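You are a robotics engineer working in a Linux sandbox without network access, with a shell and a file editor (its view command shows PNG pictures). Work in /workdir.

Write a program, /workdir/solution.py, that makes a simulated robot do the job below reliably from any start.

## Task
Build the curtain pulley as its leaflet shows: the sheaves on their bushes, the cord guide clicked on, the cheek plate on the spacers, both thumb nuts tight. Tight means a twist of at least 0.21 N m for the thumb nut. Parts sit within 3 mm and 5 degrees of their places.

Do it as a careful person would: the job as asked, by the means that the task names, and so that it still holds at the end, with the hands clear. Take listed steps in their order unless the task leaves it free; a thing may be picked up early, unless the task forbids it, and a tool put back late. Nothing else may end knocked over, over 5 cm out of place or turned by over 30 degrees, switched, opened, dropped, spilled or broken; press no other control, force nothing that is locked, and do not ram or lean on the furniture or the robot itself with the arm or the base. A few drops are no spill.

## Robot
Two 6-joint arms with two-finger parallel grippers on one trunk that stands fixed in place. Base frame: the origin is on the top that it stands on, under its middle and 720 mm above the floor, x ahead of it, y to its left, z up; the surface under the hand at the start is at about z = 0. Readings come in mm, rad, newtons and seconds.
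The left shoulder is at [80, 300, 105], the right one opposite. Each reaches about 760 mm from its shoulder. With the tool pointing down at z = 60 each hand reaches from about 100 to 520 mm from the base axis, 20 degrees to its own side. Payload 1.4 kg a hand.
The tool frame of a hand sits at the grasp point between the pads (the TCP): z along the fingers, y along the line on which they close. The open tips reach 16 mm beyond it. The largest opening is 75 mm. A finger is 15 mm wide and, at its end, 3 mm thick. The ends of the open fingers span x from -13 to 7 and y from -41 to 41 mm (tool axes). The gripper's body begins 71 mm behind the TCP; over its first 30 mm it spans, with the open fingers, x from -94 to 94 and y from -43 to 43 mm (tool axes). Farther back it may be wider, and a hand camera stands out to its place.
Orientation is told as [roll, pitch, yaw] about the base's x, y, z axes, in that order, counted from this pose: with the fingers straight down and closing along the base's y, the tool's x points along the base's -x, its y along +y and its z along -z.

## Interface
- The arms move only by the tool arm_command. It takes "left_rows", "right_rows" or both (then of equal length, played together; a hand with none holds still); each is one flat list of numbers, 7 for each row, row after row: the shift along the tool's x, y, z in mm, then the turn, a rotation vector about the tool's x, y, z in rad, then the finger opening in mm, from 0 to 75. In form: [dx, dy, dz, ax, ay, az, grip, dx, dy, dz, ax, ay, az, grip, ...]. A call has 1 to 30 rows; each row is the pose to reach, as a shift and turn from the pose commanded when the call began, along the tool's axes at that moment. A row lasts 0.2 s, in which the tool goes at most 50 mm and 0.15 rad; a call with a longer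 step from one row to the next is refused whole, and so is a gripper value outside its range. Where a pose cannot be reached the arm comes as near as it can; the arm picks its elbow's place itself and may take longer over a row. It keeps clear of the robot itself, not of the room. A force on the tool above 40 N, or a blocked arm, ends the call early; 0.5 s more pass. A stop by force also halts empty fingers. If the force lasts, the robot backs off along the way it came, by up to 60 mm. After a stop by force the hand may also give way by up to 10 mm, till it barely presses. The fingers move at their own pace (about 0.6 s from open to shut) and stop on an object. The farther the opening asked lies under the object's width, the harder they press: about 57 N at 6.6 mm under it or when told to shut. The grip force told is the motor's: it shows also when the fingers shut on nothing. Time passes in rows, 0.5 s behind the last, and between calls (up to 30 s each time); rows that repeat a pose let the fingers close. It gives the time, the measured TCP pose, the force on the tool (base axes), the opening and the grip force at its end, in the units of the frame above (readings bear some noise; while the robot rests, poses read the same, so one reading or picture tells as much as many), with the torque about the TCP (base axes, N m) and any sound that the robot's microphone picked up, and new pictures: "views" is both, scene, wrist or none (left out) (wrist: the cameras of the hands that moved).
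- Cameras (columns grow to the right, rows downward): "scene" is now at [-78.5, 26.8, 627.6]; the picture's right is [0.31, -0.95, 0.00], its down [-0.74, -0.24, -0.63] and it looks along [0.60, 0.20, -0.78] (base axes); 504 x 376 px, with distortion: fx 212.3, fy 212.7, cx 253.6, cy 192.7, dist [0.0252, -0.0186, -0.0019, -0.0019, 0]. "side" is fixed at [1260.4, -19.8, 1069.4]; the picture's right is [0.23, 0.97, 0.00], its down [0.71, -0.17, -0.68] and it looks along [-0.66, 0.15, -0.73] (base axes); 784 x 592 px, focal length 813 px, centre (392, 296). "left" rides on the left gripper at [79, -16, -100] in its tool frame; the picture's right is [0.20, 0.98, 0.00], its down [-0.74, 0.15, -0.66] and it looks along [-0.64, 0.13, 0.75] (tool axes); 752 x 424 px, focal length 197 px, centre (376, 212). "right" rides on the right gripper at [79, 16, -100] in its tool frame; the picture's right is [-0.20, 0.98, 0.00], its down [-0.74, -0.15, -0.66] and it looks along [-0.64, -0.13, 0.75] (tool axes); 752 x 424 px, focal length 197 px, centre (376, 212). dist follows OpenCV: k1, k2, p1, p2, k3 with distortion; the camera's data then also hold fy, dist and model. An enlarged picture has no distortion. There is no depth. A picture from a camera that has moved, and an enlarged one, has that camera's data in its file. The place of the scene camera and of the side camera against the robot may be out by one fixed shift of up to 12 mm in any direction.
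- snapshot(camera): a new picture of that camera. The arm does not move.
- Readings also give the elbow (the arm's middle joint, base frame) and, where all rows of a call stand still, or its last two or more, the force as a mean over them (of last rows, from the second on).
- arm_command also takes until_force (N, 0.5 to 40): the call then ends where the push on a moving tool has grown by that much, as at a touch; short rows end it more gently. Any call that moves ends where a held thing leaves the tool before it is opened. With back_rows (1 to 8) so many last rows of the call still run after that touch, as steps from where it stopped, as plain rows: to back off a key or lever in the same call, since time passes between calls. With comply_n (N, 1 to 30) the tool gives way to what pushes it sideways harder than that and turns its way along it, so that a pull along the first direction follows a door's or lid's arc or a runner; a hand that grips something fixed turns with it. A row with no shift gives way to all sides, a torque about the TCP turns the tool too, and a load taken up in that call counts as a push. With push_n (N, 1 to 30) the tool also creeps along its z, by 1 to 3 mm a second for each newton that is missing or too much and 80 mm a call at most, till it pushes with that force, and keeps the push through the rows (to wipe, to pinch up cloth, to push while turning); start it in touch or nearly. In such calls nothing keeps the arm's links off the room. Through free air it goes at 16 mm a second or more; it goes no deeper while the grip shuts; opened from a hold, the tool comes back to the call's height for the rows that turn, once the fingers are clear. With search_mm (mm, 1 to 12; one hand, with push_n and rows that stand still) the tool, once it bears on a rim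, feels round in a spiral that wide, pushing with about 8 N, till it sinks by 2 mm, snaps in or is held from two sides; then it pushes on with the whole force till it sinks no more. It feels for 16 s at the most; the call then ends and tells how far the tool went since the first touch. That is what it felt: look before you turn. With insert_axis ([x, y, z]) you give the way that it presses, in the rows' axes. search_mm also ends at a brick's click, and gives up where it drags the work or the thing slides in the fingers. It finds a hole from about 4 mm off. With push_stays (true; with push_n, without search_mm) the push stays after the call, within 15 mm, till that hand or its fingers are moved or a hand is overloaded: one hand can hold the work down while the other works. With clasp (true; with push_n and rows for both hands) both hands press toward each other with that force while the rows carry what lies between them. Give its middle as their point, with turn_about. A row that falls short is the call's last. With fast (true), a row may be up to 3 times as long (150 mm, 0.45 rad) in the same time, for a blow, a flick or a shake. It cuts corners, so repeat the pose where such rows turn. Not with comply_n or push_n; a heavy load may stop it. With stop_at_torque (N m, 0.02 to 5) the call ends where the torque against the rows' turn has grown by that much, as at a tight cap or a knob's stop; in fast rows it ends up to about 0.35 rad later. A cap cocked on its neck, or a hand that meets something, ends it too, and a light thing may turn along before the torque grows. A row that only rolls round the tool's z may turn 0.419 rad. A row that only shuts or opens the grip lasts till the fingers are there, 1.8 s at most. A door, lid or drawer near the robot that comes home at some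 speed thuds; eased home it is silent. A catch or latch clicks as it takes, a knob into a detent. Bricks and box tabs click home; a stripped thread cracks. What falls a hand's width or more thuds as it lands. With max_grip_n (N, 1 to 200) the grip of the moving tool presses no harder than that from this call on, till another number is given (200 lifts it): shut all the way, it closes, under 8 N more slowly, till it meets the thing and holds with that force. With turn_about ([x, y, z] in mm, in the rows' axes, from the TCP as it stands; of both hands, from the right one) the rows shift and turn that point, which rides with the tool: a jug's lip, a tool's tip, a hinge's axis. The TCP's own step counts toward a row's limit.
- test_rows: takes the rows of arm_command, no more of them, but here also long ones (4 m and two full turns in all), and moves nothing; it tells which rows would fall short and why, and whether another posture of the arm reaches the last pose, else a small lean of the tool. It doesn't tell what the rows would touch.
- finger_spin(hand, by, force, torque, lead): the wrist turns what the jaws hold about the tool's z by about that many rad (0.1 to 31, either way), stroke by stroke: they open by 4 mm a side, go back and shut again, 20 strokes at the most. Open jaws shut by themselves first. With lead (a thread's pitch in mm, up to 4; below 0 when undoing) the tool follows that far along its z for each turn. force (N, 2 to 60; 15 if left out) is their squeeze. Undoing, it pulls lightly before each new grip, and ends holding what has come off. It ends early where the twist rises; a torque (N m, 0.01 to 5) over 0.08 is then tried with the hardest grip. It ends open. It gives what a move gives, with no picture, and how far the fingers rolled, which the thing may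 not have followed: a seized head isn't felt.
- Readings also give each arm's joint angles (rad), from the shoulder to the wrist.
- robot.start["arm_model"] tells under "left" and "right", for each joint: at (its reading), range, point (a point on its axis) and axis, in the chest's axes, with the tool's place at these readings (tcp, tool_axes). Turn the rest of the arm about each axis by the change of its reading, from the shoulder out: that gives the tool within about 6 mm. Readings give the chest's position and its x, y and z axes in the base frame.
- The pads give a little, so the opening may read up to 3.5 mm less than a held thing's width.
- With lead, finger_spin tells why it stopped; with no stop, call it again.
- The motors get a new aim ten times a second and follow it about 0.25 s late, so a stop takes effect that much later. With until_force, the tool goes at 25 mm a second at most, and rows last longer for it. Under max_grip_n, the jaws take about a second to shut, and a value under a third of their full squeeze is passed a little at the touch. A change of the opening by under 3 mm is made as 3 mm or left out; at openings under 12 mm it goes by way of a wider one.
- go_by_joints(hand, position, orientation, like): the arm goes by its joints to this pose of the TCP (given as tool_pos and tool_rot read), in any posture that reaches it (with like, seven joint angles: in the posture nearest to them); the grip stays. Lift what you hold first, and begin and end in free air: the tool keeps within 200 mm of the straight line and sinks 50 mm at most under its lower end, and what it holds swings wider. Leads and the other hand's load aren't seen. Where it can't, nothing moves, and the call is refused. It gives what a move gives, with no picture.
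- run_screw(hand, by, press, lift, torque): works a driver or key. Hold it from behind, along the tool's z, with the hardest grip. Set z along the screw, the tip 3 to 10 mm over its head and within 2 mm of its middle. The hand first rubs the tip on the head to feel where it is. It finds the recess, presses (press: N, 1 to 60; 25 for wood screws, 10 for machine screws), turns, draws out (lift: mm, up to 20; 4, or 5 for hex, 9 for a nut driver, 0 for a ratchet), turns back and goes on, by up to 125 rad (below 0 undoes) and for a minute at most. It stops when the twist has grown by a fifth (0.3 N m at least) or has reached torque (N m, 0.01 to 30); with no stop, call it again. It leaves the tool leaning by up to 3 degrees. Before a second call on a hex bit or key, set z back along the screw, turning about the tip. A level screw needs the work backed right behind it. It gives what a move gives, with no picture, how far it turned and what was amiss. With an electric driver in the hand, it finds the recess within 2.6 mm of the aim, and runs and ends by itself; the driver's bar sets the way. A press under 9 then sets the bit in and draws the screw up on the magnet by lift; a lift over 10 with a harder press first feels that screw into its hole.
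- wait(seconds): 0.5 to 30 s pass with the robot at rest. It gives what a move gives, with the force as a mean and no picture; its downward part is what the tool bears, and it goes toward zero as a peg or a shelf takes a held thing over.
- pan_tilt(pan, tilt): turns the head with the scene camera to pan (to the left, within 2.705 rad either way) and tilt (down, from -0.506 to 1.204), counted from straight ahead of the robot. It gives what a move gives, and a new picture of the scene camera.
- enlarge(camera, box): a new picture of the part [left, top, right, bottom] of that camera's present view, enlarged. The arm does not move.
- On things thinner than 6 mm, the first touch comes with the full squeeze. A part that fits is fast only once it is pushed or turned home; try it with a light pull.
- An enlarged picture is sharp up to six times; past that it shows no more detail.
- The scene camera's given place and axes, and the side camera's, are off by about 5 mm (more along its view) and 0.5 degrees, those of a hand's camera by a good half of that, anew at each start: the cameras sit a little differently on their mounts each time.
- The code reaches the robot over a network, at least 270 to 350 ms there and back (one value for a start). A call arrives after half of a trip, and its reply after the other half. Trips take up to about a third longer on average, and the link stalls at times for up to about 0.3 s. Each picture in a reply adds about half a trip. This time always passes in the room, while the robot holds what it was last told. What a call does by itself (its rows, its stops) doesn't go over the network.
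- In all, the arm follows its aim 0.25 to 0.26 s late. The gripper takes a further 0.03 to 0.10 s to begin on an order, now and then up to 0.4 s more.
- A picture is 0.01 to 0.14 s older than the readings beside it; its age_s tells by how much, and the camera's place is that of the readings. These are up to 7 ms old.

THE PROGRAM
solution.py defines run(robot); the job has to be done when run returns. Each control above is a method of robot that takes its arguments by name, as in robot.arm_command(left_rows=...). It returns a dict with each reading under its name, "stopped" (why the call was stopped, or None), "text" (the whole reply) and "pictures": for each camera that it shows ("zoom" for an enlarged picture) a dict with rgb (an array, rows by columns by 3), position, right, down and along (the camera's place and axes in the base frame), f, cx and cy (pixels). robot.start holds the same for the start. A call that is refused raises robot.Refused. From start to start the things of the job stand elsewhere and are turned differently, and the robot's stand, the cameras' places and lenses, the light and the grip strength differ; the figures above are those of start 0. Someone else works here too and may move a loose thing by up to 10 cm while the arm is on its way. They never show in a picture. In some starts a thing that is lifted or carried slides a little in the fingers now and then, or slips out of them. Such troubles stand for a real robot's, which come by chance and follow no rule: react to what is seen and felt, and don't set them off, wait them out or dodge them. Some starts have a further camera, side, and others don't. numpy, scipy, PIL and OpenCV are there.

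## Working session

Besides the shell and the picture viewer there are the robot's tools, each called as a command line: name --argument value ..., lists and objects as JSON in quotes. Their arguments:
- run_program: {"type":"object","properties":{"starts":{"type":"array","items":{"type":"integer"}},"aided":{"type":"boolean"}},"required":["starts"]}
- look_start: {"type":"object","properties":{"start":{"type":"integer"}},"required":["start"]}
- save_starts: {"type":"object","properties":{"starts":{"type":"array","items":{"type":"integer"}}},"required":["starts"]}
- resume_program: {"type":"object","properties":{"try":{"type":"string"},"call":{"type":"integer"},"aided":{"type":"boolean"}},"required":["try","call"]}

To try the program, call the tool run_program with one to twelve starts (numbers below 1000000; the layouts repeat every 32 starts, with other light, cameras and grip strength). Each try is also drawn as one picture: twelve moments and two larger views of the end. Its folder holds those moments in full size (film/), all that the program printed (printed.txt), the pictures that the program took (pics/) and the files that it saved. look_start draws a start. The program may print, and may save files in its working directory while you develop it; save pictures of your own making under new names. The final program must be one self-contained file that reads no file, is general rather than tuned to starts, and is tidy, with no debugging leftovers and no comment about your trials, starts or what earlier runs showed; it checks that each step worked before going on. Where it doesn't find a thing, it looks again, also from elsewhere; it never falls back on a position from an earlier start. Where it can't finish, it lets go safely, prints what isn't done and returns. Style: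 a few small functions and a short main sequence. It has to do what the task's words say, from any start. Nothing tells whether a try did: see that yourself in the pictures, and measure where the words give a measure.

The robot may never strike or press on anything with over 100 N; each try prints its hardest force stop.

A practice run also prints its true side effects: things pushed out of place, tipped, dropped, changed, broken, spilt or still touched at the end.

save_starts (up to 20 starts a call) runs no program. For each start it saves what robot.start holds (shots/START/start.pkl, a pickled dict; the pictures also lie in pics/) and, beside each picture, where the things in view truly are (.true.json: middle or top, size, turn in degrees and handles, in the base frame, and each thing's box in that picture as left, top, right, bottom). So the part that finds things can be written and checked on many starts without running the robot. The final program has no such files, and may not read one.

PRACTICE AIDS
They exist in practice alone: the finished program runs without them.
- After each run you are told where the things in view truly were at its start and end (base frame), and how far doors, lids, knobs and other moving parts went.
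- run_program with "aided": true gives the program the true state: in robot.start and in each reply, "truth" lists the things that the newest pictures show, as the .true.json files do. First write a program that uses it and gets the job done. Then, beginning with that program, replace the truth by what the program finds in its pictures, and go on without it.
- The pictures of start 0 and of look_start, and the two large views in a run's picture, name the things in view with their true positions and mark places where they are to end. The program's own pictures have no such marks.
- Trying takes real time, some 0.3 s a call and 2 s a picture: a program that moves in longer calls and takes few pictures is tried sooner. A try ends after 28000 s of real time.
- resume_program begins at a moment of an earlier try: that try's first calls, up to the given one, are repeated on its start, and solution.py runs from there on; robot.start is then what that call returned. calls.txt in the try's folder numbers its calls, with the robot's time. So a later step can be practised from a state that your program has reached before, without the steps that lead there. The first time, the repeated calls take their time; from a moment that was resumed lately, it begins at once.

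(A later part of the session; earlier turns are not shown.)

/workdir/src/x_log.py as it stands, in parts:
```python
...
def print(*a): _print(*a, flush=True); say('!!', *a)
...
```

```bash
cd /workdir && cat src/g_plan.py src/h_work.py
```

```text
TILTS = (0, 10, -10, 20, -20, 28, -28, 35, -35, 42, -42, 48, -48, 53)
LEANS = (0, 14, -14, 26, -26)
HOVER = 35.0
# The arm's own foot, the other arm and the mast, as posts: x, y toward the arm's side, height, and the distance to keep.
POSTS = ((60, 300, 105, 56), (60, -300, 350, 50), (0, 0, 250, 45))
# hold: the part's pose in the hand; start and end: the tool's poses.
Carry = collections.namedtuple("Carry", "cost thing arm hold start end")
NO_CARRY = Carry(np.inf, None, None, None, None, None)


def cheapest(options):
    return min(options, key=lambda option: option[0])


def backed(T, height):
    """The tool's pose drawn up by a height, and back as well where it is tilted."""
    return shifted(T, height * (EZ - T[:3, 2] * (1, 1, 0)))


def alike(kind):
    """The turns about its z that make no difference to holding or fitting a part."""
    return [yawed(a) for a in np.arange(0, 2 * np.pi - 0.01, np.pi if is_bar(kind) else np.pi / 12)]


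def in_range(q, margin=0.03):
    return np.all((q > LIMITS[:, 0] + margin) & (q < LIMITS[:, 1] - margin))


def clearance(arm, q, obstacles, gap, load=None):
    """How far the arm at q, and the load (a kind of part and its pose in the hand), stay from the top and the obstacles."""
    balls, chain = body_balls(arm.side, round(gap)), arm.chain(q)
    frames = chain[balls[:, 0].astype(int)]
    points, radii = np.einsum("nij,nj->ni", frames[:, :3, :3], balls[:, 1:4]) + frames[:, :3, 3], balls[:, 4]
    apart = np.array([norm(points - np.clip(points, (x, y * arm.side, 0), (x, y * arm.side, top))) - radii - keep
                      for x, y, top, keep in POSTS])
    apart = min(apart[0, balls[:, 0] > 2].min(), apart[1:].min())
    room = min(40, (points[:, 2] - radii + 10 * (radii < 4)).min(), max(apart / 4, apart - 30))
    if load:
        carried = apply(chain[-1] @ load[1], load[0].shape.points[::len(load[0].shape.points) // 40])
        points, radii = np.vstack([points, carried]), np.r_[radii, np.zeros(len(carried))]
        room = min(room, carried[:, 2].min())
    for shape, T in obstacles:
        local = apply(inv(T), points)
        if (norm(local) - radii).min() < shape.radius + room + arm.doubt:
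            room = min(room, (shape.distance(local) - radii).min() - arm.doubt)
    return room


def route(arm, goal, obstacles):
    """Joint angles that lead round the obstacles to a goal, with more room the farther the hand is from both ends."""
    start = arm.angles()
    ends = [(q, clearance(arm, q, obstacles, arm.gap, arm.load) - 1) for q in (start, goal)]

    def between(a, b, step):
        return np.linspace(a, b, int(np.abs(b - a).max() / step) + 2)[1:]

    def free(a, b):
        return all(in_range(q, -0.03) and clearance(arm, q, obstacles, arm.gap, arm.load)
                   >= min(25, *(room + 50 * np.abs(q - end).max() for end, room in ends))
                   for q in RANDOM.permutation(between(a, b, 0.035)))

    def raised(q, by):
        return q - np.array([0, 0.4, 0.7, -0.3, 0, 0]) * by

    trees = [[[q]] + [[q, raised(q, by)] for by in (0.15, 0.3, 0.6) if free(q, raised(q, by))] for q in (start, goal)]
    pairs = sorted(itertools.product(*trees), key=lambda pair: len(pair[0]) + len(pair[1]))
    for attempt in range(1500):
        for out, back in pairs:
            if free(out[-1], back[-1]):
                path = out + back[::-1]
                return [q for a, b in zip(path, path[1:]) for q in between(a, b, 0.09)]
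        aim = np.clip(start + (goal - start) * RANDOM.random() + RANDOM.normal(0, 0.5, 6), *LIMITS.T)
        grown, other = trees[attempt % 2], trees[1 - attempt % 2]
        near = min(grown, key=lambda branch: norm(branch[-1] - aim))
        new, pairs = near + [near[-1] + (aim - near[-1]) * min(1, 0.6 / norm(aim - near[-1]))], []
        if free(near[-1], new[-1]):
            grown.append(new)
            pairs = [(new, min(other, key=lambda branch: norm(branch[-1] - new[-1])))[::-1 if attempt % 2 else 1]]
    raise Failure("no free way for the arm")


def tool_axes(tilt, lean=0):
    """The tool closing along y, tilted about that line with its fingers toward x, and leaning out of it (degrees)."""
    return turn(-EY * np.radians(tilt)) @ turn(EX * np.radians(lean)) @ DOWN


def holds(thing, rough):
    """The ways to hold a thing, cheapest first: a cost and its pose in the hand. Rough ones are askew or off centre."""
    kind, rest = thing.kind, thing.rest
    upright, spare = thing.upright, max(kind.size[0] / 2 - 30, 0)
    tips = max(rest.tips, 0.5 - thing.stance[2, 3])
    leans = LEANS if rough and upright else (0,)
    offsets = np.linspace(-spare, spare, 5) if rough and spare else (0,)
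    options = []
    for tilt, lean, offset, half_turn in itertools.product(TILTS, leans, offsets, (0,) if upright else (0, np.pi)):
        axes = turn(EZ * half_turn) @ tool_axes(tilt, lean)
        lowest = (np.array([(5.2, 0, 15.4), (-7.7, 0, 14.2)]) @ axes[2]).min() - abs(axes[2, 1]) * rest.width / 2
        stretch = max(abs(tilt) - 42, 0) * 0.4
        place = apply(rest.T, (offset, 0, kind.size[2] / 2)) - axes @ (-2, 0, 7 + stretch)
        place[2] = tips + stretch - lowest
        options.append(((tilt / 14) ** 2 + abs(lean) / 4 + abs(offset) / 12, inv(pose(place, axes)) @ rest.T))
    return sorted(options, key=lambda option: option[0])


def best_pose(arm, poses, obstacles, gap, above, load=None):
    """The cheapest of the tool poses that the arm can come down to from above(pose): its cost and the pose."""
    options = []
    for T in poses:
        q = arm.solve(T)
        if in_range(q) and in_range(high := arm.solve(above(T))):
            slack = min(np.min([q, high] - LIMITS[:, 0]), np.min(LIMITS[:, 1] - [q, high]))
            unlucky = sum(np.exp(-norm((q - other) / (0.3, 0.3, 0.3, 0.5, 0.5, 1.2)) ** 2) for other in arm.troubles)
            options.append((20 * max(0.2 - slack, 0) + abs(q[5]) * 0.5 + 8 * unlucky, T, q, high))
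    best = (np.inf, None)
    for cost, T, q, high in sorted(options, key=lambda option: option[0]):
        if cost < best[0]:
            room = min(clearance(arm, q, obstacles, gap), clearance(arm, high, obstacles, gap, load))
            if room > 0.5:
                best = cheapest([best, (cost + max(30 / (room + 1) - 30 / 11, 0), T)])
    return best


def plan_carry(bench, thing, goals, above, rough=False, limit=np.inf):
    """The cheapest way under a limit to carry a thing to one of some poses."""
    obstacles, width, best = bench.obstacles(thing), thing.rest.width, NO_CARRY._replace(cost=limit)
    alikes = [thing.stance @ S @ thing.rest.T for S in (alike(thing.kind) if thing.upright else [np.eye(4)])]
    for (cost, hold), arm in itertools.product(holds(thing, rough), bench.arms):
        if cost < best.cost:
            fetch, start = best_pose(arm, alikes @ inv(hold), obstacles, min(width + 18, OPEN), lambda T: backed(T, HOVER))
            if cost + fetch < best.cost:
                bring, end = best_pose(arm, goals @ inv(hold), obstacles, width + 8, above, (thing.kind, hold))
                best = cheapest([best, Carry(cost + fetch + bring, thing, arm, hold, start, end)])
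    return best if best.arm else NO_CARRY


def plan_seating(bench, thing, seat):
    """The cheapest way to carry a thing straight to its seat."""
    goals = [bench.frame @ pose(seat.place) @ S for S in alike(seat.kind)]
    return plan_carry(bench, thing, goals, lambda T: shifted(T, EZ * (max(seat.entry + 14, 64) - seat.place[2])), limit=40)


def foot_near(place):
    return np.array([60, np.copysign(300, place[1]), 0])


def free_spots(bench, thing, toward):
    """Places on the top with room for a thing and a hand, in easy reach of the arms nearest to it and to a goal."""
    grid = np.array([(x, y, 0) for x in range(140, 560, 20) for y in range(-460, 461, 20)], float)
    room = np.min([shape.distance(apply(inv(T), grid + EZ * z)) for z in (3, 7, 19)
                   for shape, T in bench.obstacles(thing)], 0) - thing.kind.size[0] / 2
    cost = np.maximum(70 - room, 0) / 10 + 100 * (room < 18) + norm(grid - thing.T[:3, 3]) / 400
    for place in (thing.T[:3, 3], toward):
        cost += np.maximum(np.abs(norm(grid - foot_near(place)) - 330) - 60, 0) / 15
    spots = []
    for place in grid[np.argsort(cost)]:
        if len(spots) < 8 and all(norm(place - spot) > 65 for spot in spots):
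            spots.append(place)
    return spots


def landings(kind, rest, spot, rolled):
    """The poses in which a part may be let go at a spot, to end in a rest. A part that is rolled over may be left leaning.

    A round part is laid on its side only with its top toward an arm, from where it can be stood up.
    """
    leans = [(EX * 0.52 if is_bar(kind) else EY * 0.35) * k for k in ((0, 1, -1) if rolled else (0,))]
    turns = (0,) if rest is kind.rests[0] else (0, np.pi)
    leaning = [pose(axes=turn(lean)) @ rest.T @ yawed(a) for lean in leans for a in turns]
    grounded = [shifted(T, -EZ * apply(T, kind.shape.points)[:, 2].min()) for T in leaning]
    poses = [yawed(a, spot) @ T for T in grounded for a in np.arange(0, 2 * np.pi, np.pi / 12)]
    return [T for T in poses if is_bar(kind) or abs(rest.T[2, 2]) > 0.99 or T[:3, 2] @ unit(foot_near(spot) - spot) > -0.1]


def plan_staging(bench, thing, seat):
    """The cheapest way to set a thing down where it lies better for its seat: both carries' cost, the first, and its rest."""
    kind, best = thing.kind, (np.inf, NO_CARRY, None)
    for rest in kind.rests[int(thing.rest.T[2, 2] < -0.5):2]:
        for spot in free_spots(bench, thing, apply(bench.frame, seat.place)):
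            goals = landings(kind, rest, spot, rest is not thing.rest)
            first = plan_carry(bench, thing, goals, lambda T: backed(T, HOVER), True, min(best[0], 45))
            if first.arm:
                moved = Thing(kind, rest, first.end @ first.hold)
                then = copy.copy(bench)
                then.loose = [moved if other is thing else other for other in bench.loose]
                best = cheapest([best, (first.cost + min(plan_seating(then, moved, seat).cost, 50), first, rest)])
        if best[1].arm or thing.upright:
            break
    return best


def plan_drag(bench, thing):
    """The cheapest way to draw a part out of a bad place under the shut fingers: a carry that slides it over the top."""
    obstacles, top = bench.obstacles(thing), apply(thing.T, thing.kind.shape.points)[:, 2].max()
    ways, options = [], [NO_CARRY]
    for way in (turn(EZ * a) @ EX * 70 for a in np.arange(0, 2 * np.pi, np.pi / 12)):
        places = thing.middle + np.linspace(0.3, 1, 5)[:, None] * way
        room = min(shape.distance(apply(inv(T), places)).min() for shape, T in obstacles)
        ways.append((max(35 - room, 0) / 2 + max(norm(places[-1] - foot_near(thing.middle)) - 450, 0) / 5, way))
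    for arm, tilt, lean in itertools.product(bench.arms, (0, 20, -20, 35, -35), (0, 35, -35, 45, -45, 55, -55, 68, -68)):
        axes = tool_axes(tilt, lean)
        poses = [yawed(a, (*thing.middle[:2], top + 3 - 12 * axes[2, 2])) @ pose(axes=axes) for a in np.arange(0, 2 * np.pi, 0.07)]
        cost, T = best_pose(arm, poses, obstacles, 0, lambda T: backed(T, HOVER))
        for badness, way in sorted(ways, key=lambda option: option[0])[:8 * (T is not None)]:
            last, end = best_pose(arm, [shifted(T, way)], obstacles, 0, lambda T: shifted(T, EZ * HOVER))
            options.append(Carry(cost + abs(tilt) / 5 + badness + last, thing, arm, inv(T) @ thing.T, T, end))
    return cheapest(options)


PARKED = np.array([1.9, 0.15, 0.8, 1.45, 0, 0])
TOP = np.array([(x, y, 10) for x in range(-20, 861, 20) for y in range(-640, 641, 20) if np.hypot(x - 60, abs(y) - 300) < 780])


class Bench:
    """The arms and all that is known of the things round them."""

    def __init__(self, robot):
        self.robot, self.arms = robot, [Arm(robot, name) for name in ("right", "left")]
        self.frame, self.fixtures, self.loose, self.seated, self.misses = None, {MAST: np.eye(4)}, [], [], []

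    def parts(self, *without):
        return ([(thing.kind.shape, thing.T) for thing in self.loose if thing not in without]
                + [(seat.kind.shape, self.frame @ pose(seat.place)) for seat in self.seated])

    def obstacles(self, *without):
        return list(self.fixtures.items()) + [(FRAME, self.frame)] * (self.frame is not None) + self.parts(*without)

    def missing(self):
        """The kind of each part that is still needed and not known to lie anywhere."""
        kinds = [seat.kind for seat in STEPS if seat not in self.seated]
        for thing in self.loose:
            if thing.kind in kinds:
                kinds.remove(thing.kind)
        return kinds

    def go(self, arm, q, *without):
        stopped = arm.follow(route(arm, q, self.obstacles(*without)))
        if stopped:
            raise Failure(f"the {arm.name} arm was stopped: {stopped}")

    def park(self, *arms):
        for arm in arms:
            goal = PARKED * (arm.side, 1, 1, 1, 1, 1)
            if np.abs(arm.angles() - goal).max() > 0.15:
                self.go(arm, goal)

    def travel(self, arm, T, *without):
        self.park(*[other for other in self.arms if other is not arm])
        self.go(arm, arm.solve(T), *without)


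def scene_view(bench, pan, places, times):
    lens = View(bench.robot.pan_tilt(pan=pan, tilt=1.0)["pictures"]["scene"])
    return panorama(bench.robot, "scene", lens, places, times)


def rise(bench):
    """Find the leaflet, and lift both hands away from it and over its height."""
    for pan in (0, -0.4, 0.4):
        leaflet = find_leaflet(scene_view(bench, pan, TOP[:1], 1), [link for arm in bench.arms for link in arm.body()])
        if leaflet is not None:
            break
    else:
        raise Failure("the leaflet is not to be seen")
    bench.fixtures[LEAFLET] = leaflet
    for arm in bench.arms:
        path = [arm.angles()]
        while len(path) < 15 and clearance(arm, path[-1], bench.obstacles(), OPEN) < 35:
            steps = [path[-1] + 0.03 * np.r_[unit(np.array(way)), 0, 0, 0] for way in itertools.product((-1, 0, 1), repeat=3)]
            path.append(max(steps, key=lambda q: clearance(arm, q, bench.obstacles(), OPEN)))
        arm.follow(path)
        bench.go(arm, np.r_[path[-1][0], PARKED[1:]])
    bench.fixtures[BEHIND] = leaflet


def take_in(bench, view, others, farthest=np.inf):
    """Add the missing parts that a view shows to the loose ones, the clearest first."""
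    masks, others = colour_masks(view), others + [(shape, T) for shape, T in bench.obstacles() if shape is not REST]
    found = [fit for kind in {kind.name: kind for kind in bench.missing()}.values()
             for fit in find_parts(view, masks, kind, bench.frame, others)
             if norm(fit[0].middle - view.camera[:3, 3]) < farthest]
    for thing, _ in sorted(found, key=lambda fit: -fit[1]):
        apart = all(shape.distance(apply(inv(T), [thing.middle]))[0] > 4 for shape, T in bench.parts())
        if apart and thing.kind in bench.missing() and sum(norm(thing.middle - miss) < 8 for miss in bench.misses) < 2:
            bench.loose.append(thing)
            if thing.stance[2, 3] == BATTENS:
                bench.fixtures[REST] = levelled(thing.stance)


def place_leaflet(bench, view, others):
    """Find the leaflet anew in a wide view, and measure its pose in a close one."""
    T = find_leaflet(scene_view(bench, 0, TOP[:1], 1), others)
    T, _ = refine([view], LEAFLET, bench.fixtures[LEAFLET] if T is None else T, UPRIGHT, others, 20)
    bench.fixtures[LEAFLET] = bench.fixtures[BEHIND] = levelled(T)


def survey(bench):
    """Find the frame and the loose parts with the scene camera. Returns which places of the top it showed."""
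    built = functools.reduce(lambda shape, seat: shape.joined(seat.kind.shape, seat.place), bench.seated, FRAME)
    for pan in (0, 0.4, -0.4):
        view = scene_view(bench, pan, TOP, 5)
        frame = find_frame(view, built, bench.frame)
        if frame is not None:
            break
    else:
        raise Failure("the frame is not to be seen")
    view.camera = shifted(view.camera, -EZ * frame[2, 3])
    if bench.frame is not None and norm(frame[:2, 3] - bench.frame[:2, 3]) > 10:
        for arm in bench.arms:
            arm.errors, arm.doubt = np.zeros(18), DOUBT
    bench.frame, bodies = levelled(frame), [link for arm in bench.arms for link in arm.body()]
    place_leaflet(bench, view, bodies)
    known, bench.loose = bench.loose, []
    hiding = bodies + [(shape, T) for shape, T in bench.obstacles() if shape is not REST]
    take_in(bench, view, bodies)
    for thing in known:
        if thing.kind in bench.missing() and not shows(view, np.array([thing.middle]), hiding)[0]:
            bench.loose.append(thing)
    return shows(view, TOP, hiding)


def lookouts(bench, arm, count):
    """Poses of a hand, high over the top and in free air, each with its joint angles and its camera's view."""
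    found, obstacles = [], bench.obstacles()
    for _ in range(count):
        q = RANDOM.uniform((-1.3, -0.4, 0.9, 0.3, -0.5, -2), (1.3, 1.3, 2.2, 1.45, 0.5, 2))
        T, lens = arm.chain(q)[-1], copy.copy(arm.lens)
        lens.camera = T @ arm.mount
        if 120 < T[2, 3] < 300 and T[2, 2] < -0.6 and clearance(arm, q, obstacles, OPEN) > 35:
            found.append((q, T, lens))
    return found


def explore(bench, shown):
    """Look for missing parts with the hands' cameras, first near a missed one and out of the scene camera's sight."""
    wanted = np.where(shown, 0.1, 1.0) * np.exp(-(norm(TOP - bench.frame[:3, 3]) / 480) ** 6)
    for place in bench.misses[-1:]:
        wanted *= 1 + 20 * (norm(TOP - place) < 130)
    for shape, T in bench.obstacles():
        wanted *= shape.distance(apply(inv(T), TOP)) > 5
    options = []
    for arm in bench.arms:
        for _, T, lens in lookouts(bench, arm, 600):
            near = shows(lens, TOP, [(hand_shape(OPEN), T)] + bench.obstacles()) & (norm(TOP - lens.camera[:3, 3]) < 430)
            options.append((arm, T, near))
    for _ in range(10):
        if not bench.missing():
            break
        arm, T, near = max(options, key=lambda option: wanted @ option[2])
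        arm.grip(OPEN)
        bench.travel(arm, T)
        arm.lens.camera = arm.tool() @ arm.mount
        take_in(bench, panorama(bench.robot, arm.name, arm.lens, TOP[near], 2.5), [arm.hand()], 500)
        wanted[near] *= 0.05


def frame_viewpoints(bench, arm, count):
    """Tool poses, far apart and in a short round, from which the hand's camera sees most of the frame."""
    options = [(q, T) for q, T, lens in lookouts(bench, arm, 12000)
               if np.all(np.abs(lens.project(bench.frame[:3, 3]) - lens.centre + (0, 45)) < (70, 45))
               and norm(lens.camera[:3, 3] - bench.frame[:3, 3]) < 380]
    if len(options) < count:
        raise Failure(f"the {arm.name} hand finds no place to look at the frame from")
    chosen = [min(options, key=lambda option: norm(option[1][:3, 3] - bench.frame[:3, 3]))]
    while len(chosen) < count:
        chosen.append(max(options, key=lambda option: min(norm((option[0] - q) * (2, 1, 1, 1, 1, 0.5)) for q, _ in chosen)))
    return [T for _, T in chosen[:1] + sorted(chosen[1:], key=lambda option: option[0][5])]


def fit_errors(arm, sightings):
    """The arm's errors that best explain where the tool truly was at some joint angles."""
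    spread = np.repeat([0.04, 0.04, 12, 0.015, 0.7, 0.004], 3)

    def misfit(x):
        gaps = [inv(T) @ arm.chain(q, x * spread)[-1] for q, T in sightings]
        return np.concatenate([np.r_[D[:3, 3] / 0.5, turn_of(D) / 0.002] for D in gaps] + [x])

    return least_squares(misfit, arm.errors / spread, loss="soft_l1", f_scale=2).x * spread


def tune(bench, arm):
    """Learn where the camera sits from a look at the fingers, and the arm's errors from looks at the frame."""
    arm.grip(OPEN)
    looks, mounts, sightings = [], [], []
    for T in frame_viewpoints(bench, arm, 6):
        bench.travel(arm, T)
        shape, tool = arm.hand()
        if len(mounts) < 2:
            view = arm.look(apply(tool, (0, 0, -5)), 58)
            seen, score = best_fit(view, shape, [tool], 12, [5, 5, 5, 0.003, 0.003, 0.003], level=False)
            mounts.append((score, inv(seen) @ view.camera))
            arm.mount = max(mounts, key=lambda mount: mount[0])[1]
        looks.append((arm.angles(), arm.look(bench.frame[:3, 3], 135)))
        sightings = []
        for q, view in looks:
            tool = arm.chain(q)[-1]
            view.camera = tool @ arm.mount
            others = [(shape, tool)] + bench.parts()
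            F, score = refine([view], FRAME, bench.frame, LOOSE, others, 6)
            if score < 0.8:
                guesses = [bench.frame @ pose(axes=turn(v)) for v in RANDOM.normal(0, 0.04, (40, 3))]
                F, score = best_fit(view, FRAME, guesses, 70, LOOSE, others, level=False, reach=8, keep=6)
            if score > 0.75:
                sightings.append((q, bench.frame @ inv(F) @ tool))
        arm.errors = fit_errors(arm, sightings)
    if sum(norm(arm.chain(q)[-1][:3, 3] - T[:3, 3]) < 3 for q, T in sightings) < 4:
        arm.errors = np.zeros(18)
        raise Failure(f"the {arm.name} hand's camera did not make out the frame")
    arm.doubt = 0
```

```bash
cd /workdir && cat src/i_hands.py src/w_main.py
```

```text
def look_at(arm, kind, T, margin):
    return arm.look(middle_of(kind, T), kind.size[0] * 0.4 + margin + 6)


def close_on(arm, kind, rest, T):
    """Grip a part that is seen at T."""
    if not -6 < arm.grip(0) - rest.width < 12:
        raise Failure(f"the {kind.name} is not in the hand")
    held = inv(arm.tool()) @ T
    arm.load = (kind, shifted(held, -EY * middle_of(kind, held)[1]))


def see_thing(bench, arm, thing, guess):
    """Measure the pose of a loose thing from close by. None if it is not as expected, but is seen round about."""
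    kind, middle = thing.kind, middle_of(thing.kind, guess)
    spread = [4, 4, 4, 0.008, 0.008, 0.1 if kind.period or not thing.upright else 0.001]
    angles = (0,) if thing.upright or is_bar(kind) else (0, 0.2, -0.2, 0.4, -0.4)
    guesses = [G for a in angles for G in spun(kind, yawed(a, middle) @ shifted(guess, -middle))]
    view, others = look_at(arm, kind, guess, 14), [arm.hand()] + bench.obstacles(thing)
    T, _ = best_fit(view, kind.shape, guesses, 14, spread, others, level=False)
    T, score = polish(view, kind.shape, [T], spread, others)
    if score > 0.62:
        return T
    bench.loose.remove(thing)
    bench.misses.append(thing.middle)
    take_in(bench, arm.look(middle, 120), [arm.hand()], 300)
    if kind in bench.missing():
        raise Failure(f"the {kind.name} is not where it was")
    return None


def pick(bench, carry):
    """Look at a thing from close by, grip it and lift it. False if it lies too differently for that carry."""
    thing, arm, kind, guess = carry.thing, carry.arm, carry.thing.kind, carry.start @ carry.hold
    arm.grip(thing.rest.width + 18)
    bench.travel(arm, backed(carry.start, HOVER))
    T = see_thing(bench, arm, thing, guess)
    if T is None:
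        return False
    target = T @ yawed(0 if is_bar(kind) else heading(inv(T) @ guess)) @ inv(carry.hold)
    if norm(turn_of(inv(carry.start) @ target)) > 0.2:
        bench.loose[bench.loose.index(thing)] = Thing(kind, thing.rest, T, thing.stance[2, 3])
        return False
    for height, within in ((22, 1.5), (8, None), (0, 1.0)):
        arm.move(backed(target, height), within)
    close_on(arm, kind, thing.rest, T)
    bench.loose.remove(thing)
    arm.move(backed(target, HOVER), 8)
    return True


def drag(bench, carry):
    """Lay the shut fingers on a thing and draw it over the top."""
    thing, arm = carry.thing, carry.arm
    arm.grip(30)
    bench.travel(arm, backed(carry.start, HOVER))
    T = see_thing(bench, arm, thing, thing.T)
    if T is not None:
        start, end = (shifted(U, middle_of(thing.kind, T) - thing.middle) for U in (carry.start, carry.end))
        arm.grip(0)
        arm.move(shifted(start, EZ * 12), 2.5, pace=0.4)
        arm.push(start, start, end, force=(0, 6, 6), pace=0.1)
        arm.push(arm.tool(), pace=0.3)
        arm.move(shifted(arm.tool(), EZ * HOVER), 8, pace=0.4)
        moved = shifted(thing.T, carry.end[:3, 3] - carry.start[:3, 3])
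        bench.loose[bench.loose.index(thing)] = Thing(thing.kind, thing.rest, moved)


def see_load(bench, arm):
    """Measure how the part sits in the hand. Returns the view."""
    (kind, hold), (fingers, tool) = arm.load, arm.hand()
    view, others = look_at(arm, kind, tool @ hold, 12), [(fingers, tool)] + bench.obstacles()
    spread = [3, 0.7, 3, 0.01, 0.05, 0.01] if kind is not NUT else [3, 0.7, 3, 0.03, 0.05, 0.05]
    T, _ = refine([view], kind.shape, tool @ hold, spread, others, 2.5, tool[:3, :3])
    T, score = polish(view, kind.shape, [tool @ hold, T], spread, others, tool[:3, :3])
    if score < 0.72:
        guesses = [G for a in np.arange(-0.6, 0.61, 0.1) for G in spun(kind, tool @ pose(axes=turn(EY * a)) @ hold)]
        slid, _ = best_fit(view, kind.shape, guesses, 12, spread, others, False, keep=5, axes=tool[:3, :3])
        slid, other = polish(view, kind.shape, [slid], spread, others, tool[:3, :3])
        T, score = (slid, other) if other > score + 0.05 else (T, score)
    if score < 0.55 or arm.value("finger_gap") < 10:
        raise Failure(f"the {kind.name} is not seen in the hand")
    arm.load = (kind, inv(tool) @ T)
    return view


def see_seat(bench, arm, seat, views, others):
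    """Measure the pose of a seat from where the hand is."""
    views, others = [arm.look(apply(bench.frame, seat.place), 90)] + views, [arm.hand()] + bench.parts() + others
    spread = [4, 4, 4, 0.02, 0.02, 0.02]
    frame, score = refine(views, FRAME, bench.frame, spread, others, 3)
    if score < 0.7:
        guesses = [bench.frame @ yawed(a) for a in np.linspace(-0.2, 0.2, 15)]
        frame, _ = best_fit(views[0], FRAME, guesses, 25, LOOSE, others, False, 4, 5)
        frame, score = refine(views, FRAME, frame, spread, others, 2)
    if score < 0.6:
        raise Failure("the frame is not where it was")
    if norm(frame[:2, 3] - bench.frame[:2, 3]) > 6 or abs(heading(inv(bench.frame) @ frame)) > 0.04:
        bench.frame = levelled(frame)
    return frame @ pose(seat.place)


def sight(bench, arm, seat):
    """The pose that the held part is to have in its seat, and how far above that it is."""
    view = see_load(bench, arm)
    held = arm.tool() @ arm.load[1]
    place = see_seat(bench, arm, seat, [view], [(seat.kind.shape, held)])
    local = inv(place) @ held
    angle = np.round(heading(local) / np.pi) * np.pi if is_bar(seat.kind) else heading(local)
    return place @ yawed(angle), local[2, 3]


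def swayed(arm, goal, height, side=0.0, tilt=0.0, lane=0.0):
    """The tool's pose that holds the part over its goal: shifted and tilted toward one finger, and shifted across that."""
    toward = unit(arm.tool()[:3, 1] * (1, 1, 0))
    across = np.cross(EZ, toward)
    return pose(apply(goal, EZ * height) + toward * side + across * lane, turn(across * tilt) @ goal[:3, :3]) @ inv(arm.load[1])


def line_up(bench, arm, seat, rim):
    """Bring the held part just over its pins. Returns the pose that it is to have in its seat."""
    goal, height = sight(bench, arm, seat)
    for above in (10, 3, 3)[bool(height < rim + 12):]:
        arm.move(swayed(arm, goal, rim + above), 1.0)
        goal, height = sight(bench, arm, seat)
        if above == 3 and norm((inv(goal) @ arm.tool() @ arm.load[1])[:2, 3]) < 1:
            break
    return goal


def enter(bench, arm, seat):
    """Start the held part on its pins: straight, or else tilted and slid to and fro over them till its bore catches."""
    rim = seat.entry - seat.place[2]
    sweep = [(3, 1), (0, 1), (-3, 1), (-6, 1), (-4, 0), (-3, -1), (0, -1), (3, -1), (6, -1), (4, 0)]
    for lanes in ((0, 2, -2), (1, -1, 3, -3), (0, -2, 2)):
        goal = line_up(bench, arm, seat, rim)
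        for lane in (None,) * (seat.kind.shape is not SHEAVE) + lanes:
            if lane is None:
                arm.push(*[swayed(arm, goal, rim + z) for z in (2, -2, -5)], force=(0, 0, 2), pace=0.05)
            else:
                path = [swayed(arm, goal, rim - 1, side, 0.13 * tilt, lane) for side, tilt in sweep]
                arm.push(swayed(arm, goal, rim + 2, 3, 0.13, lane), *path, swayed(arm, goal, rim - 3),
                         force=[0] + [3] * (len(path) + 1), pace=0.4)
            goal, height = sight(bench, arm, seat)
            if height < rim - 3:
                return goal, height
        arm.push(swayed(arm, goal, rim + 6))
    raise Failure(f"the {seat.kind.name} did not go on")


def has_clicked(bench):
    return any(sound in arm.heard for arm in bench.arms for sound in ("snap", "click"))


def is_down(bench, seat, height, slack):
    """Whether a part at a height over its seat is as far down as pushing gets it. The guide has to have clicked."""
    return height < slack + THREAD * (seat.kind is NUT) and (has_clicked(bench) or seat.kind is not GUIDE)


def turn_over(bench, arm):
    """Lift the guide off its pegs and lay it on its side, so that it is next stood on its other face."""
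    arm.push(arm.tool(), pace=0.2)
    arm.move(shifted(arm.tool(), EZ * 45), pace=0.2)
    arm.load = (GUIDE, arm.load[1] @ pose(EZ * GUIDE.size[2], turn(EX * np.pi)))
    put_aside(bench, arm, GUIDE.rests[1:])


def work_down(bench, arm, seat, goal, height):
    """Slide the held part down its pins; where it sticks, rock it under a growing push. Returns whether it stays on.

    The guide looks the same either way up but clicks only one way: if the hardest push brings no click, it is taken off.
    """
    depth, hold, forces = THREAD * (seat.kind is NUT), arm.load[1], [0, 2, 5, 8, 11, 14, 17, 21, 25, 29, 33]
    rocking = [(0, 0)] + [(0, 1), (-1, 1), (-1, 0), (0, -1), (1, -1), (1, 0)] * 2 + [(0, 0)]
    try:
        while forces:
            before, share = height, np.clip((height - depth) / 5, 0, 1)
            if forces[0]:
                arm.push(*[swayed(arm, goal, height - 3, 6 * share * side, 0.11 * share * tilt) for side, tilt in rocking],
                         force=forces[0], pace=0.5)
            if not forces[0] or (share == 1 and seat.kind.shape is not SHEAVE):
                arm.push(arm.tool(), swayed(arm, goal, depth - 3), pace=0.12, until_force=6)
            goal, height = sight(bench, arm, seat)
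            if is_down(bench, seat, height, 1.0) or norm(turn_of(inv(hold) @ arm.load[1])[:2]) > 0.1:
                break
            if height > before - 2 or not forces[0]:
                forces.pop(0)
    except Failure:
        let_go(arm)
        raise
    if seat.kind is GUIDE and len(forces) < 3 and height < 3 and not has_clicked(bench):
        turn_over(bench, arm)
        return False
    let_go(arm)
    return True


def let_go(arm):
    """Stop pushing, open the fingers and draw back."""
    arm.push(arm.tool(), pace=0.2)
    arm.grip(arm.value("finger_gap") + 10)
    arm.load = None
    tool = arm.tool()
    arm.push(tool @ pose((0, 0, -18)), backed(tool, HOVER), pace=0.3)


def see_seated(bench, arm, seat):
    """The pose of a seat, and that of the part on its pins or None, as seen from the open hand."""
    kind, T = seat.kind, bench.frame @ pose(seat.place)
    view = look_at(arm, kind, T, 20)
    place = see_seat(bench, arm, seat, [], [(kind.shape, T)])
    heights = np.arange(0, seat.entry - seat.place[2] + 1, 3)
    others = [arm.hand(), (FRAME, place @ inv(pose(seat.place)))] + bench.parts()
    spread = [1, 1, 3, 0.03, 0.03, 0.1 if kind is NUT else 0.005]
    fits = [best_fit(view, kind.shape, spun(kind, place @ pose(EZ * z)), 2.5, spread, others, False, 1.5, 1) for z in heights]
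    T, _ = max(fits, key=lambda fit: fit[1] - norm((inv(place) @ fit[0])[:2, 3]) / 25)
    T, score = polish(view, kind.shape, [T], spread, others)
    return place, T if score > 0.6 and norm((inv(place) @ T)[:2, 3]) < 3 else None


def come_over(bench, seat, height):
    """Bring an open hand over a part that is at a height on its pins. Returns the carry by which it would hold it."""
    rest = seat.kind.rests[0]
    carry = plan_seating(bench, Thing(seat.kind, rest, bench.frame @ pose(seat.place), seat.place[2] + height), seat)
    if carry.arm is None:
        raise Failure(f"there is no room to take the {seat.kind.name} on its pins")
    carry.arm.grip(rest.width + 14)
    bench.travel(carry.arm, backed(carry.start, HOVER + 10))
    return carry


def settle(bench, arm, seat):
    """See that a part is down on its pins; if it is not, take it again and work it down. False if it is not there."""
    place, T = see_seated(bench, arm, seat)
    for _ in range(4):
        if T is None:
            return False
        local = inv(place) @ T
        if is_down(bench, seat, local[2, 3], 1.8) and local[2, 2] > np.cos(0.07):
            return True
        carry = come_over(bench, seat, local[2, 3])
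        arm = carry.arm
        place, T = see_seated(bench, arm, seat)
        if T is not None:
            level = pose(T[:3, 3], (carry.start @ carry.hold)[:3, :3])
            T = T @ yawed(0 if is_bar(seat.kind) else heading(inv(T) @ level))
            for height, within in ((22, 1.5), (0, 1.0)):
                arm.move(backed(level @ inv(carry.hold), height), within, pace=0.4)
            close_on(arm, seat.kind, seat.kind.rests[0], T)
            if not work_down(bench, arm, seat, *sight(bench, arm, seat)):
                return False
            place, T = see_seated(bench, arm, seat)
    raise Failure(f"the {seat.kind.name} does not go down")


def set_down(bench, arm, end, rest):
    """Set the held part down on the top, where the tool at end holds it, to lie in a rest."""
    kind, hold = arm.load
    bench.travel(arm, backed(end, HOVER))
    with contextlib.suppress(Failure):
        see_load(bench, arm)
    low = shifted(end, -EZ * apply(end @ arm.load[1], kind.shape.points)[:, 2].min())
    for height in (8, 0):
        arm.move(backed(low, height), 1.5, pace=0.3)
    if arm.tool()[2, 3] > low[2, 3] + 8:
        raise Failure(f"the {kind.name} does not get down to the top")
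    let_go(arm)
    bench.loose.append(Thing(kind, rest, end @ hold))


def put_aside(bench, arm, rests=None):
    """Set the held part down wherever there is room, in the first of some rests that the hand can give it."""
    (kind, hold), near = arm.load, np.array([300, 150 * arm.side, 0])
    for rest in rests or kind.rests:
        spots = free_spots(bench, Thing(kind, rest, pose(near)), near)
        ends = [best_pose(arm, landings(kind, rest, spot, rests is not None) @ inv(hold), bench.obstacles(), rest.width + 10,
                          lambda T: backed(T, HOVER), arm.load) for spot in spots]
        _, end = cheapest((cost + k / 2, T) for k, (cost, T) in enumerate(ends))
        if end is not None:
            return set_down(bench, arm, end, rest)
    raise Failure(f"there is no room to put the {kind.name} down")


def fetch(bench, seat):
    """Pick up a part for a seat. Where it lies badly, set it down elsewhere first, or else drag it. Returns the carry."""
    for _ in range(8):
        things = [thing for thing in bench.loose if thing.kind is seat.kind]
        if not things:
            raise Failure(f"no {seat.kind.name} is to be found")
        direct = cheapest(plan_seating(bench, thing, seat) for thing in things)
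        cost, first, rest = cheapest(plan_staging(bench, thing, seat) for thing in things) if direct.cost > 9 else (9, NO_CARRY, None)
        awkward = min(direct.cost, first.cost) > 30 - 12 * things[0].upright and seat.kind is not PLATE
        if awkward and (slide := cheapest(plan_drag(bench, thing) for thing in things)).arm:
            drag(bench, slide)
        elif cost + 2 < direct.cost:
            if pick(bench, first):
                set_down(bench, first.arm, first.end, rest)
        elif not direct.arm:
            bench.misses += [thing.middle for thing in things]
            break
        elif pick(bench, direct):
            return direct
    raise Failure(f"no hand can bring the {seat.kind.name} to its seat")


def put_on(bench, seat):
    """Fetch a part and put it on its pins. Returns the arm that did it."""
    for _ in range(3):
        carry = fetch(bench, seat)
        bench.travel(carry.arm, shifted(carry.end, EZ * (max(seat.entry + 14, 64) - seat.place[2])))
        if work_down(bench, carry.arm, seat, *enter(bench, carry.arm, seat)):
            return carry.arm
    raise Failure(f"the {seat.kind.name} does not click on")


def plan_strokes(bench, seat):
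    """The arm, the hold and the headings of the longest clockwise stroke that turns a nut on its stud."""
    place, obstacles, options = bench.frame @ pose(seat.place), bench.obstacles(), []
    angles = np.arange(2 * np.pi, -2 * np.pi, -0.13)
    for (cost, hold), arm in itertools.product(holds(Thing(NUT, NUT.rests[0], place, seat.place[2]), False)[:11], bench.arms):
        free = [best_pose(arm, [place @ yawed(a) @ inv(hold)], obstacles, 42, lambda T: backed(T, HOVER))[0] < 12 for a in angles]
        for ok, run in itertools.groupby(zip(free, angles), lambda pair: pair[0]):
            stroke = [a for _, a in run][1:-1]
            if ok and len(stroke) > 4:
                options.append((cost + 100 / min(len(stroke), 25), arm, hold, stroke[max(len(stroke) - 25, 0) // 2:][:25]))
    if not options:
        raise Failure("no hand can turn the thumb nut")
    return cheapest(options)[1:]


def twist(arm, path, stride):
    """Turn the held nut along a path, by strides while it runs freely. Returns how far along it got, and the torque."""
    done, torque = 0, 0.0
    while done < len(path) - 1 and torque < TIGHT:
        ahead = path[done + 1:done + 1 + (stride if torque < 0.16 else 1)]
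        arm.push(*ahead, force=3, pace=1)
        done, axis = done + len(ahead), arm.tool()[:3, 2]
        torque = arm.value("ft_torque") @ axis / axis[2]
    return done, torque


def tighten(bench, seat):
    """Screw a nut down, stroke by stroke, until it is tight."""
    arm, hold, angles = plan_strokes(bench, seat)
    advance = (angles[0] - angles[-1]) / (2 * np.pi) * PITCH
    arm.grip(42)
    bench.travel(arm, backed(bench.frame @ yawed(angles[0], seat.place + EZ * THREAD) @ inv(hold), HOVER))
    for _ in range(int(THREAD / advance) + 8):
        place, T = see_seated(bench, arm, seat)
        if T is None:
            raise Failure("the thumb nut is not seen on its stud")
        height = (inv(place) @ T)[2, 3]
        path = [place @ yawed(a, EZ * max(height - 1, 0)) @ inv(hold) for a in angles]
        arm.move(path[0], 1.5, pace=0.5)
        arm.grip(0)
        done, torque = twist(arm, path, len(path) if height - advance > 1.7 else 2)
        arm.push(arm.tool(), pace=0.5)
        arm.grip(42)
        if torque >= TIGHT and height - advance < 2.5:
            return arm.move(backed(arm.tool(), HOVER), pace=0.5)
        arm.push(*[shifted(T, EZ * 2) for T in path[done::-1]], pace=1)
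    raise Failure("the thumb nut does not come tight")


def withdraw(bench):
    """Lift the hands out from among the things, the empty ones open, and park the arms."""
    for arm in bench.arms:
        if arm.load and arm.grip(0) < 10:
            arm.load = None
        if arm.tool()[2, 3] < 95:
            if not arm.load:
                arm.grip(max(arm.gap, arm.value("finger_gap") + 10))
            arm.move(backed(arm.tool(), HOVER), pace=0.4)
    bench.park(*bench.arms)


def take_stock(bench):
    """Find out afresh where everything is, and be ready with both hands empty."""
    if LEAFLET not in bench.fixtures:
        rise(bench)
    withdraw(bench)
    shown = survey(bench)
    for arm in bench.arms:
        if arm.load:
            put_aside(bench, arm)
    for arm in bench.arms:
        if arm.doubt:
            tune(bench, arm)
    return shown


def do_step(bench, seat):
    """Seat one part. After any trouble, take stock and go on from how things then are."""
    for arm in bench.arms:
        arm.heard = ""
    for attempt in range(7):
        try:
            there = False
            if attempt or bench.frame is None:
                shown = take_stock(bench)
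                there = attempt and seat.kind in bench.missing() and settle(bench, come_over(bench, seat, 10).arm, seat)
                if not there:
                    explore(bench, shown)
            if not (there or settle(bench, put_on(bench, seat), seat)):
                raise Failure(f"the {seat.kind.name} is not seen on its pins")
            if seat.kind is NUT:
                tighten(bench, seat)
            return bench.seated.append(seat)
        except Failure as trouble:
            print(f"Trouble: {trouble}.")
            for arm in bench.arms:
                arm.troubles.append(arm.angles())
    raise Failure(f"the {seat.kind.name} could not be fitted")


def run(robot):
    bench = Bench(robot)
    try:
        for seat in STEPS:
            do_step(bench, seat)
        print("The pulley is built.")
    except (Failure, robot.Refused) as trouble:
        print(f"Stopped: {trouble}. Not done: {', '.join(seat.kind.name for seat in STEPS if seat not in bench.seated)}.")
    with contextlib.suppress(Failure, robot.Refused):
        for arm in bench.arms:
            if arm.load and arm.grip(0) > 10:
                put_aside(bench, arm)
        if bench.frame is not None:
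            withdraw(bench)
```

```bash
cd /workdir && ls shots/3/pics shots/9/pics && cat dev/env.py && cat dev/t_plan.py && ls dev && python3 - <<'E'
import json
for s in (3,9):
    import glob
    f=sorted(glob.glob(f'shots/{s}/pics/*scene*.true.json'))[0]
    d=json.load(open(f))
    print(s,f)
    print(json.dumps(d)[:2500])
E
```

```text
shots/3/pics:
000_left.json
000_left.png
000_left.true.json
000_right.json
000_right.png
000_right.true.json
000_scene.json
000_scene.png
000_scene.true.json
000_side.json
000_side.png
000_side.true.json

shots/9/pics:
000_left.json
000_left.png
000_left.true.json
000_right.json
000_right.png
000_right.true.json
000_scene.json
000_scene.png
000_scene.true.json
000_side.json
000_side.png
000_side.true.json
import pickle, sys, glob, json, os
for _f in sorted(glob.glob('/workdir/src/[a-w]_*.py')): exec(compile(open(_f).read(),_f,'exec'))
np.set_printoptions(precision=3,suppress=True,linewidth=160)
def readT(s,h): return pose(s[h+'_tool_pos'],Rotation.from_euler('xyz',s[h+'_tool_rot']).as_matrix()@DOWN)
from sheet import sheet
def draw(v,items,others=(),k=1,crop=None):
    im=cv2.resize(v.rgb[:,:,::-1].copy(),None,fx=k,fy=k,interpolation=cv2.INTER_CUBIC); allp=[]
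    for sh,T in items:
        _,px,_=v.outline(sh,T,others); allp.append(px)
        for u in px: cv2.circle(im,(int(round(((u[0]+.5)*k-.5)*4)),int(round(((u[1]+.5)*k-.5)*4))),2,(0,255,0),-1,cv2.LINE_8,2)
    if crop:
        p=np.vstack(allp)*k
        if len(p):
            c=((p.min(0)+p.max(0))/2).astype(int); h=int(max(p.max(0)-p.min(0))/2*crop)+5
            im=cv2.copyMakeBorder(im,h,h,h,h,0)[c[1]:c[1]+2*h,c[0]:c[0]+2*h]
    return im
TRUE = {'bronze bush':BUSH,'red sheave wheel':RED,'white sheave wheel':WHITE,'spacer sleeve':SPACER,'cord guide':GUIDE,'cheek plate':PLATE,'thumb nut':NUT}
_s=open('/workdir/src/x_log.py').read(); exec(_s[_s.index('def true_bench'):_s.index('import io, base64')])
class Fake:
    def __init__(s,i):
        from load import start
        s.start=start(i)
def bench_of(i):
    from load import truth
    b=Bench(Fake(i)); true_bench(b,truth(i)); return b
def load_ck(f):
    g=globals(); cwd=os.getcwd(); g['CLOCK']=[0]
    if 'restore' not in g: exec(_s[_s.index('import io, base64'):_s.index('def tell')],g)
    class R: pass
    return restore(R(),open(f).read())
def pic(f):
    j=json.load(open(f.replace('.png','.json'))); j={k:np.array(v) if isinstance(v,list) else v for k,v in j.items()}
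    return dict(j,rgb=cv2.imread(f)[:,:,::-1].copy())
from env import *
import time
def ready(i):
    b=bench_of(i)
    if b.frame is None: b=load_ck(sorted(glob.glob('/workdir/runs/033_start58/ck_*'))[0]); b.seated=[]
    b.fixtures[BEHIND]=b.fixtures[LEAFLET]
    for a in b.arms: a.doubt=0
    return b
def chain(b,seat,only=None):
    out=''
    for k in range(7):
        things=[t for t in b.loose if t.kind is seat.kind and (only is None or t is only)]
        if not things: return 'none'
        direct=cheapest(plan_seating(b,t,seat) for t in things)
        st=cheapest(plan_staging(b,t,seat) for t in things) if direct.cost>9 else (9,NO_CARRY,None)
        if min(direct.cost,st[1].cost)>30-12*things[0].upright and seat.kind is not PLATE and (sl:=cheapest(plan_drag(b,t) for t in things)).arm:
            new=Thing(seat.kind,sl.thing.rest,sl.end@sl.hold); only=only and new
            out+='<drag%s%.0f/%.0f>'%(sl.arm.name[0],sl.cost,np.degrees(np.arccos(-sl.start[2,2]))); b.loose=[new if t is sl.thing else t for t in b.loose]; continue
        if st[0]+2<direct.cost:
            new=Thing(seat.kind,st[2],st[1].end@st[1].hold); only=only and new
            out+='<%s%.0f%s>'%(st[1].arm.name[0],st[1].cost,'L%.0f'%np.degrees(np.arcsin(st[1].start[2,1])) if abs(st[1].start[2,1])>.1 else ''); b.loose=[new if t is st[1].thing else t for t in b.loose]; continue
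        out+='%s%.0f'%(direct.arm.name[0] if direct.arm else 'XXX',direct.cost); break
    b.loose.remove(direct.thing or things[0]); return out
if __name__=='__main__':
  for i in map(int,sys.argv[1:]):
    b=ready(i); t0=time.time(); out=[]
    for seat in STEPS:
        out.append(chain(b,seat))
        if seat.kind is NUT:
            a,h,an=plan_strokes(b,seat); out.append('[%s%d/%.0f]'%(a.name[0],len(an),np.degrees(np.arccos(-h[2,2]))))
        b.seated.append(seat)
    print(i,' '.join(out),'t%.0f'%(time.time()-t0),flush=True)
ba.py
build.py
cal1.pkl
cal1.py
cal2.py
cal3.pkl
cal3.py
col.py
ed.py
env.py
ff.pkl
ff2.pkl
fing2.py
fing3.py
geo2.py
geo3.py
geo4.py
geo5.py
geo6.py
geo_frame.py
layouts.png
layouts.py
load.py
mk.sh
mos.py
s.png
s2.png
sheet.py
t63.py
t_body.py
t_bush.py
t_col.py
t_dist.py
t_fall.py
t_find.py
t_fing.py
t_guide.py
t_guide2.py
t_guide3.py
t_guide4.py
t_k.py
t_kin.py
t_l9.py
t_l9b.py
t_l9c.py
t_leaf.py
t_leaf2.py
t_leaf3.py
t_leaf4.py
t_ly.py
t_ly2.py
t_mos.py
t_one.py
t_plan.py
t_probe.py
t_probe2.py
t_probe3.py
t_probe4.py
t_probe5.py
t_probe6.py
t_probe7.py
t_reach.py
t_rise.py
t_surv.py
tp.sh
tr.sh
ts.sh
3 shots/3/pics/000_scene.true.json
{"time_s": 0.0, "things": [{"name": "bronze bush", "centre": [616.0, 40.0, 12.0], "size": [26.0, 26.0, 24.0], "yaw": -144.0, "tilt": 0, "foot_top_z": [0.0, 24.0], "box": [282, 144, 289, 151]}, {"name": "red sheave wheel", "centre": [304.0, -21.0, 9.0], "size": [57.0, 57.0, 18.0], "yaw": -173.0, "tilt": 0, "foot_top_z": [0.0, 18.0], "box": [281, 202, 298, 219]}, {"name": "spacer sleeve", "centre": [351.0, 62.0, 12.0], "size": [18.0, 18.0, 24.0], "yaw": 28.0, "tilt": 0, "foot_top_z": [0.0, 24.0], "box": [266, 191, 271, 199]}, {"name": "bronze bush", "centre": [281.0, 81.0, 12.0], "size": [26.0, 26.0, 24.0],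 "yaw": -118.0, "tilt": 0, "foot_top_z": [0.0, 24.0], "box": [255, 206, 262, 215]}, {"name": "white sheave wheel", "centre": [410.0, 95.0, 9.0], "size": [57.0, 57.0, 18.0], "yaw": 88.0, "tilt": 0, "foot_top_z": [0.0, 18.0], "box": [256, 174, 271, 188]}, {"name": "spacer sleeve", "centre": [749.0, -262.0, 12.0], "size": [18.0, 18.0, 24.0], "yaw": 76.0, "tilt": 0, "foot_top_z": [0.0, 24.0], "box": [354, 135, 360, 142]}, {"name": "cheek plate", "centre": [721.0, -57.0, 19.0], "size": [220.0, 38.0, 6.0], "yaw": -175.0, "tilt": 0, "foot_top_z": [16.0, 22.0], "box": [306, 119, 316, 152]}, {"name": "thumb nut", "centre": [488.0, -198.0, 9.0], "size": [31.0, 31.0, 18.0], "yaw": 17.0, "tilt": 0, "foot_top_z": [0.0, 18.0], "box": [338, 176, 347, 184]}, {"name": "thumb nut", "centre": [233.0, -76.0, 9.0], "size": [31.0, 31.0, 18.0], "yaw": 89.0, "tilt": 0, "foot_top_z": [0.0, 18.0], "box": [298, 228, 309, 237]}, {"name": "cord guide", "centre": [182.0, -142.0, 9.0], "size": [104.0, 18.0, 22.0], "yaw": 171.0, "tilt": 90, "foot_top_z": [0.0, 18.0], "box": [315, 236, 331, 271]}, {"name": "curtain pulley leaflet", "centre": [455.0, -349.0, 133.0], "size": [420.0, 193.0, 265.0], "yaw": -176.0, "tilt": 0, "foot_top_z": [0.0, 265.0], "box": [352, 97, 493, 257]}, {"name": "pinspot leaflet", "centre": [470.0, -706.0, 133.0], "size": [420.0, 193.0, 265.0], "yaw": 0.0, "tilt": 0, "foot_top_z": [0.0, 265.0], "box": [464, 107, 522, 244]}, {"name": "pulley frame", "centre": [470.0, -59.0, 29.0], "size": [220.0, 134.0, 58.0], "yaw": -180.0, "tilt": 0, "foot_top_z": [0.0, 58.0], "box": [283, 151, 326, 204]}]}
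9 shots/9/pics/000_scene.true.json
{"time_s": 0.0, "things": [{"name": "bronze bush", "centre": [293.0, -10.0, 12.0], "size": [26.0, 26.0, 24.0], "yaw": -24.0, "tilt": 0, "foot_top_z": [0.0, 24.0], "box": [286, 191, 295, 201]}, {"name": "red sheave wheel", "centre": [95.0, 62.0, 9.0], "size": [57.0, 57.0, 18.0], "yaw": 63.0, "tilt": 0, "foot_top_z": [0.0, 18.0], "box": [239, 242, 262, 266]}, {"name": "spacer sleeve", "centre": [438.0, 406.0, 12.0], "size": [18.0, 18.0, 24.0], "yaw": -173.0, "tilt": 0, "foot_top_z": [0.0, 24.0], "box": [176, 131, 183, 140]}, {"name": "bronze bush", "centre": [203.0, 278.0, 12.0], "size": [26.0, 26.0, 24.0], "yaw": 45.0, "tilt": 0, "foot_top_z": [0.0, 24.0], "box": [184, 196, 194, 206]}, {"name": "white sheave wheel", "centre": [306.0, 368.0, 9.0], "size": [57.0, 57.0, 18.0], "yaw": -144.0, "tilt": 0, "foot_top_z": [0.0, 18.0], "box": [164, 159, 184, 177]}, {"name": "spacer sleeve", "centre": [744.0, 159.0, 12.0], "size": [18.0, 18.0, 24.0], "yaw": -18.0, "tilt": 0, "foot_top_z": [0.0, 24.0]}, {"name": "cheek plate", "centre": [612.0, 303.0, 19.0], "size": [220.0, 38.0, 6.0], "yaw": -113.0, "tilt": 0, "foot_top_z": [16.0, 22.0], "box": [207, 98, 249, 122]}, {"name": "thumb nut", "centre": [470.0, 81.0, 9.0], "size": [31.0, 31.0, 18.0], "yaw": -149.0, "tilt": 0, "foot_top_z": [0.0, 18.0], "box": [269, 142, 278, 150]}, {"name": "thumb nut", "centre": [111.0, 180.0, 9.0], "size": [31.0, 31.0, 18.0], "yaw": 122.0, "tilt": 0, "foot_top_z": [0.0, 18.0], "box": [204, 231, 216, 244]}, {"name": "cord guide", "centre": [246.0, 195.0, 9.0], "size": [104.0, 18.0, 22.0], "yaw": -147.0, "tilt": 90, "foot_top_z": [0.0, 18.0], "box": [212, 179, 229, 211]}, {"name": "pulley frame", "centre": [374.0, 149.0, 29.0], "size": [220.0, 134.0, 58.0], "yaw": -135.0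, "tilt": 0, "foot_top_z": [0.0, 58.0], "box": [213, 128, 284, 200]}, {"name": "batten rest", "centre": [612.0, 303.0, 8.0], "size": [155.0, 55.0, 16.0], "yaw": -113.0, "tilt": 0, "foot_top_z": [0.0, 16.0], "box": [206, 103, 244, 122]}, {"name": "curtain pulley leaflet", "centre": [597.0, -42.0, 133.0], "size": [420.0, 193.0, 265.0], "yaw": -134.0, "tilt": 0, "foot_top_z": [0.0, 265.0], "box": [260, 17, 412, 181]}, {"name": "pinspot leaflet", "centre": [832.0, -309.0, 133.0], "size": [420.0, 193.0, 265.0], "yaw": 45.0, "tilt": 0, "foot_top_z": [0.0, 265.0], "box": [365, 2, 457, 142]}]}
```

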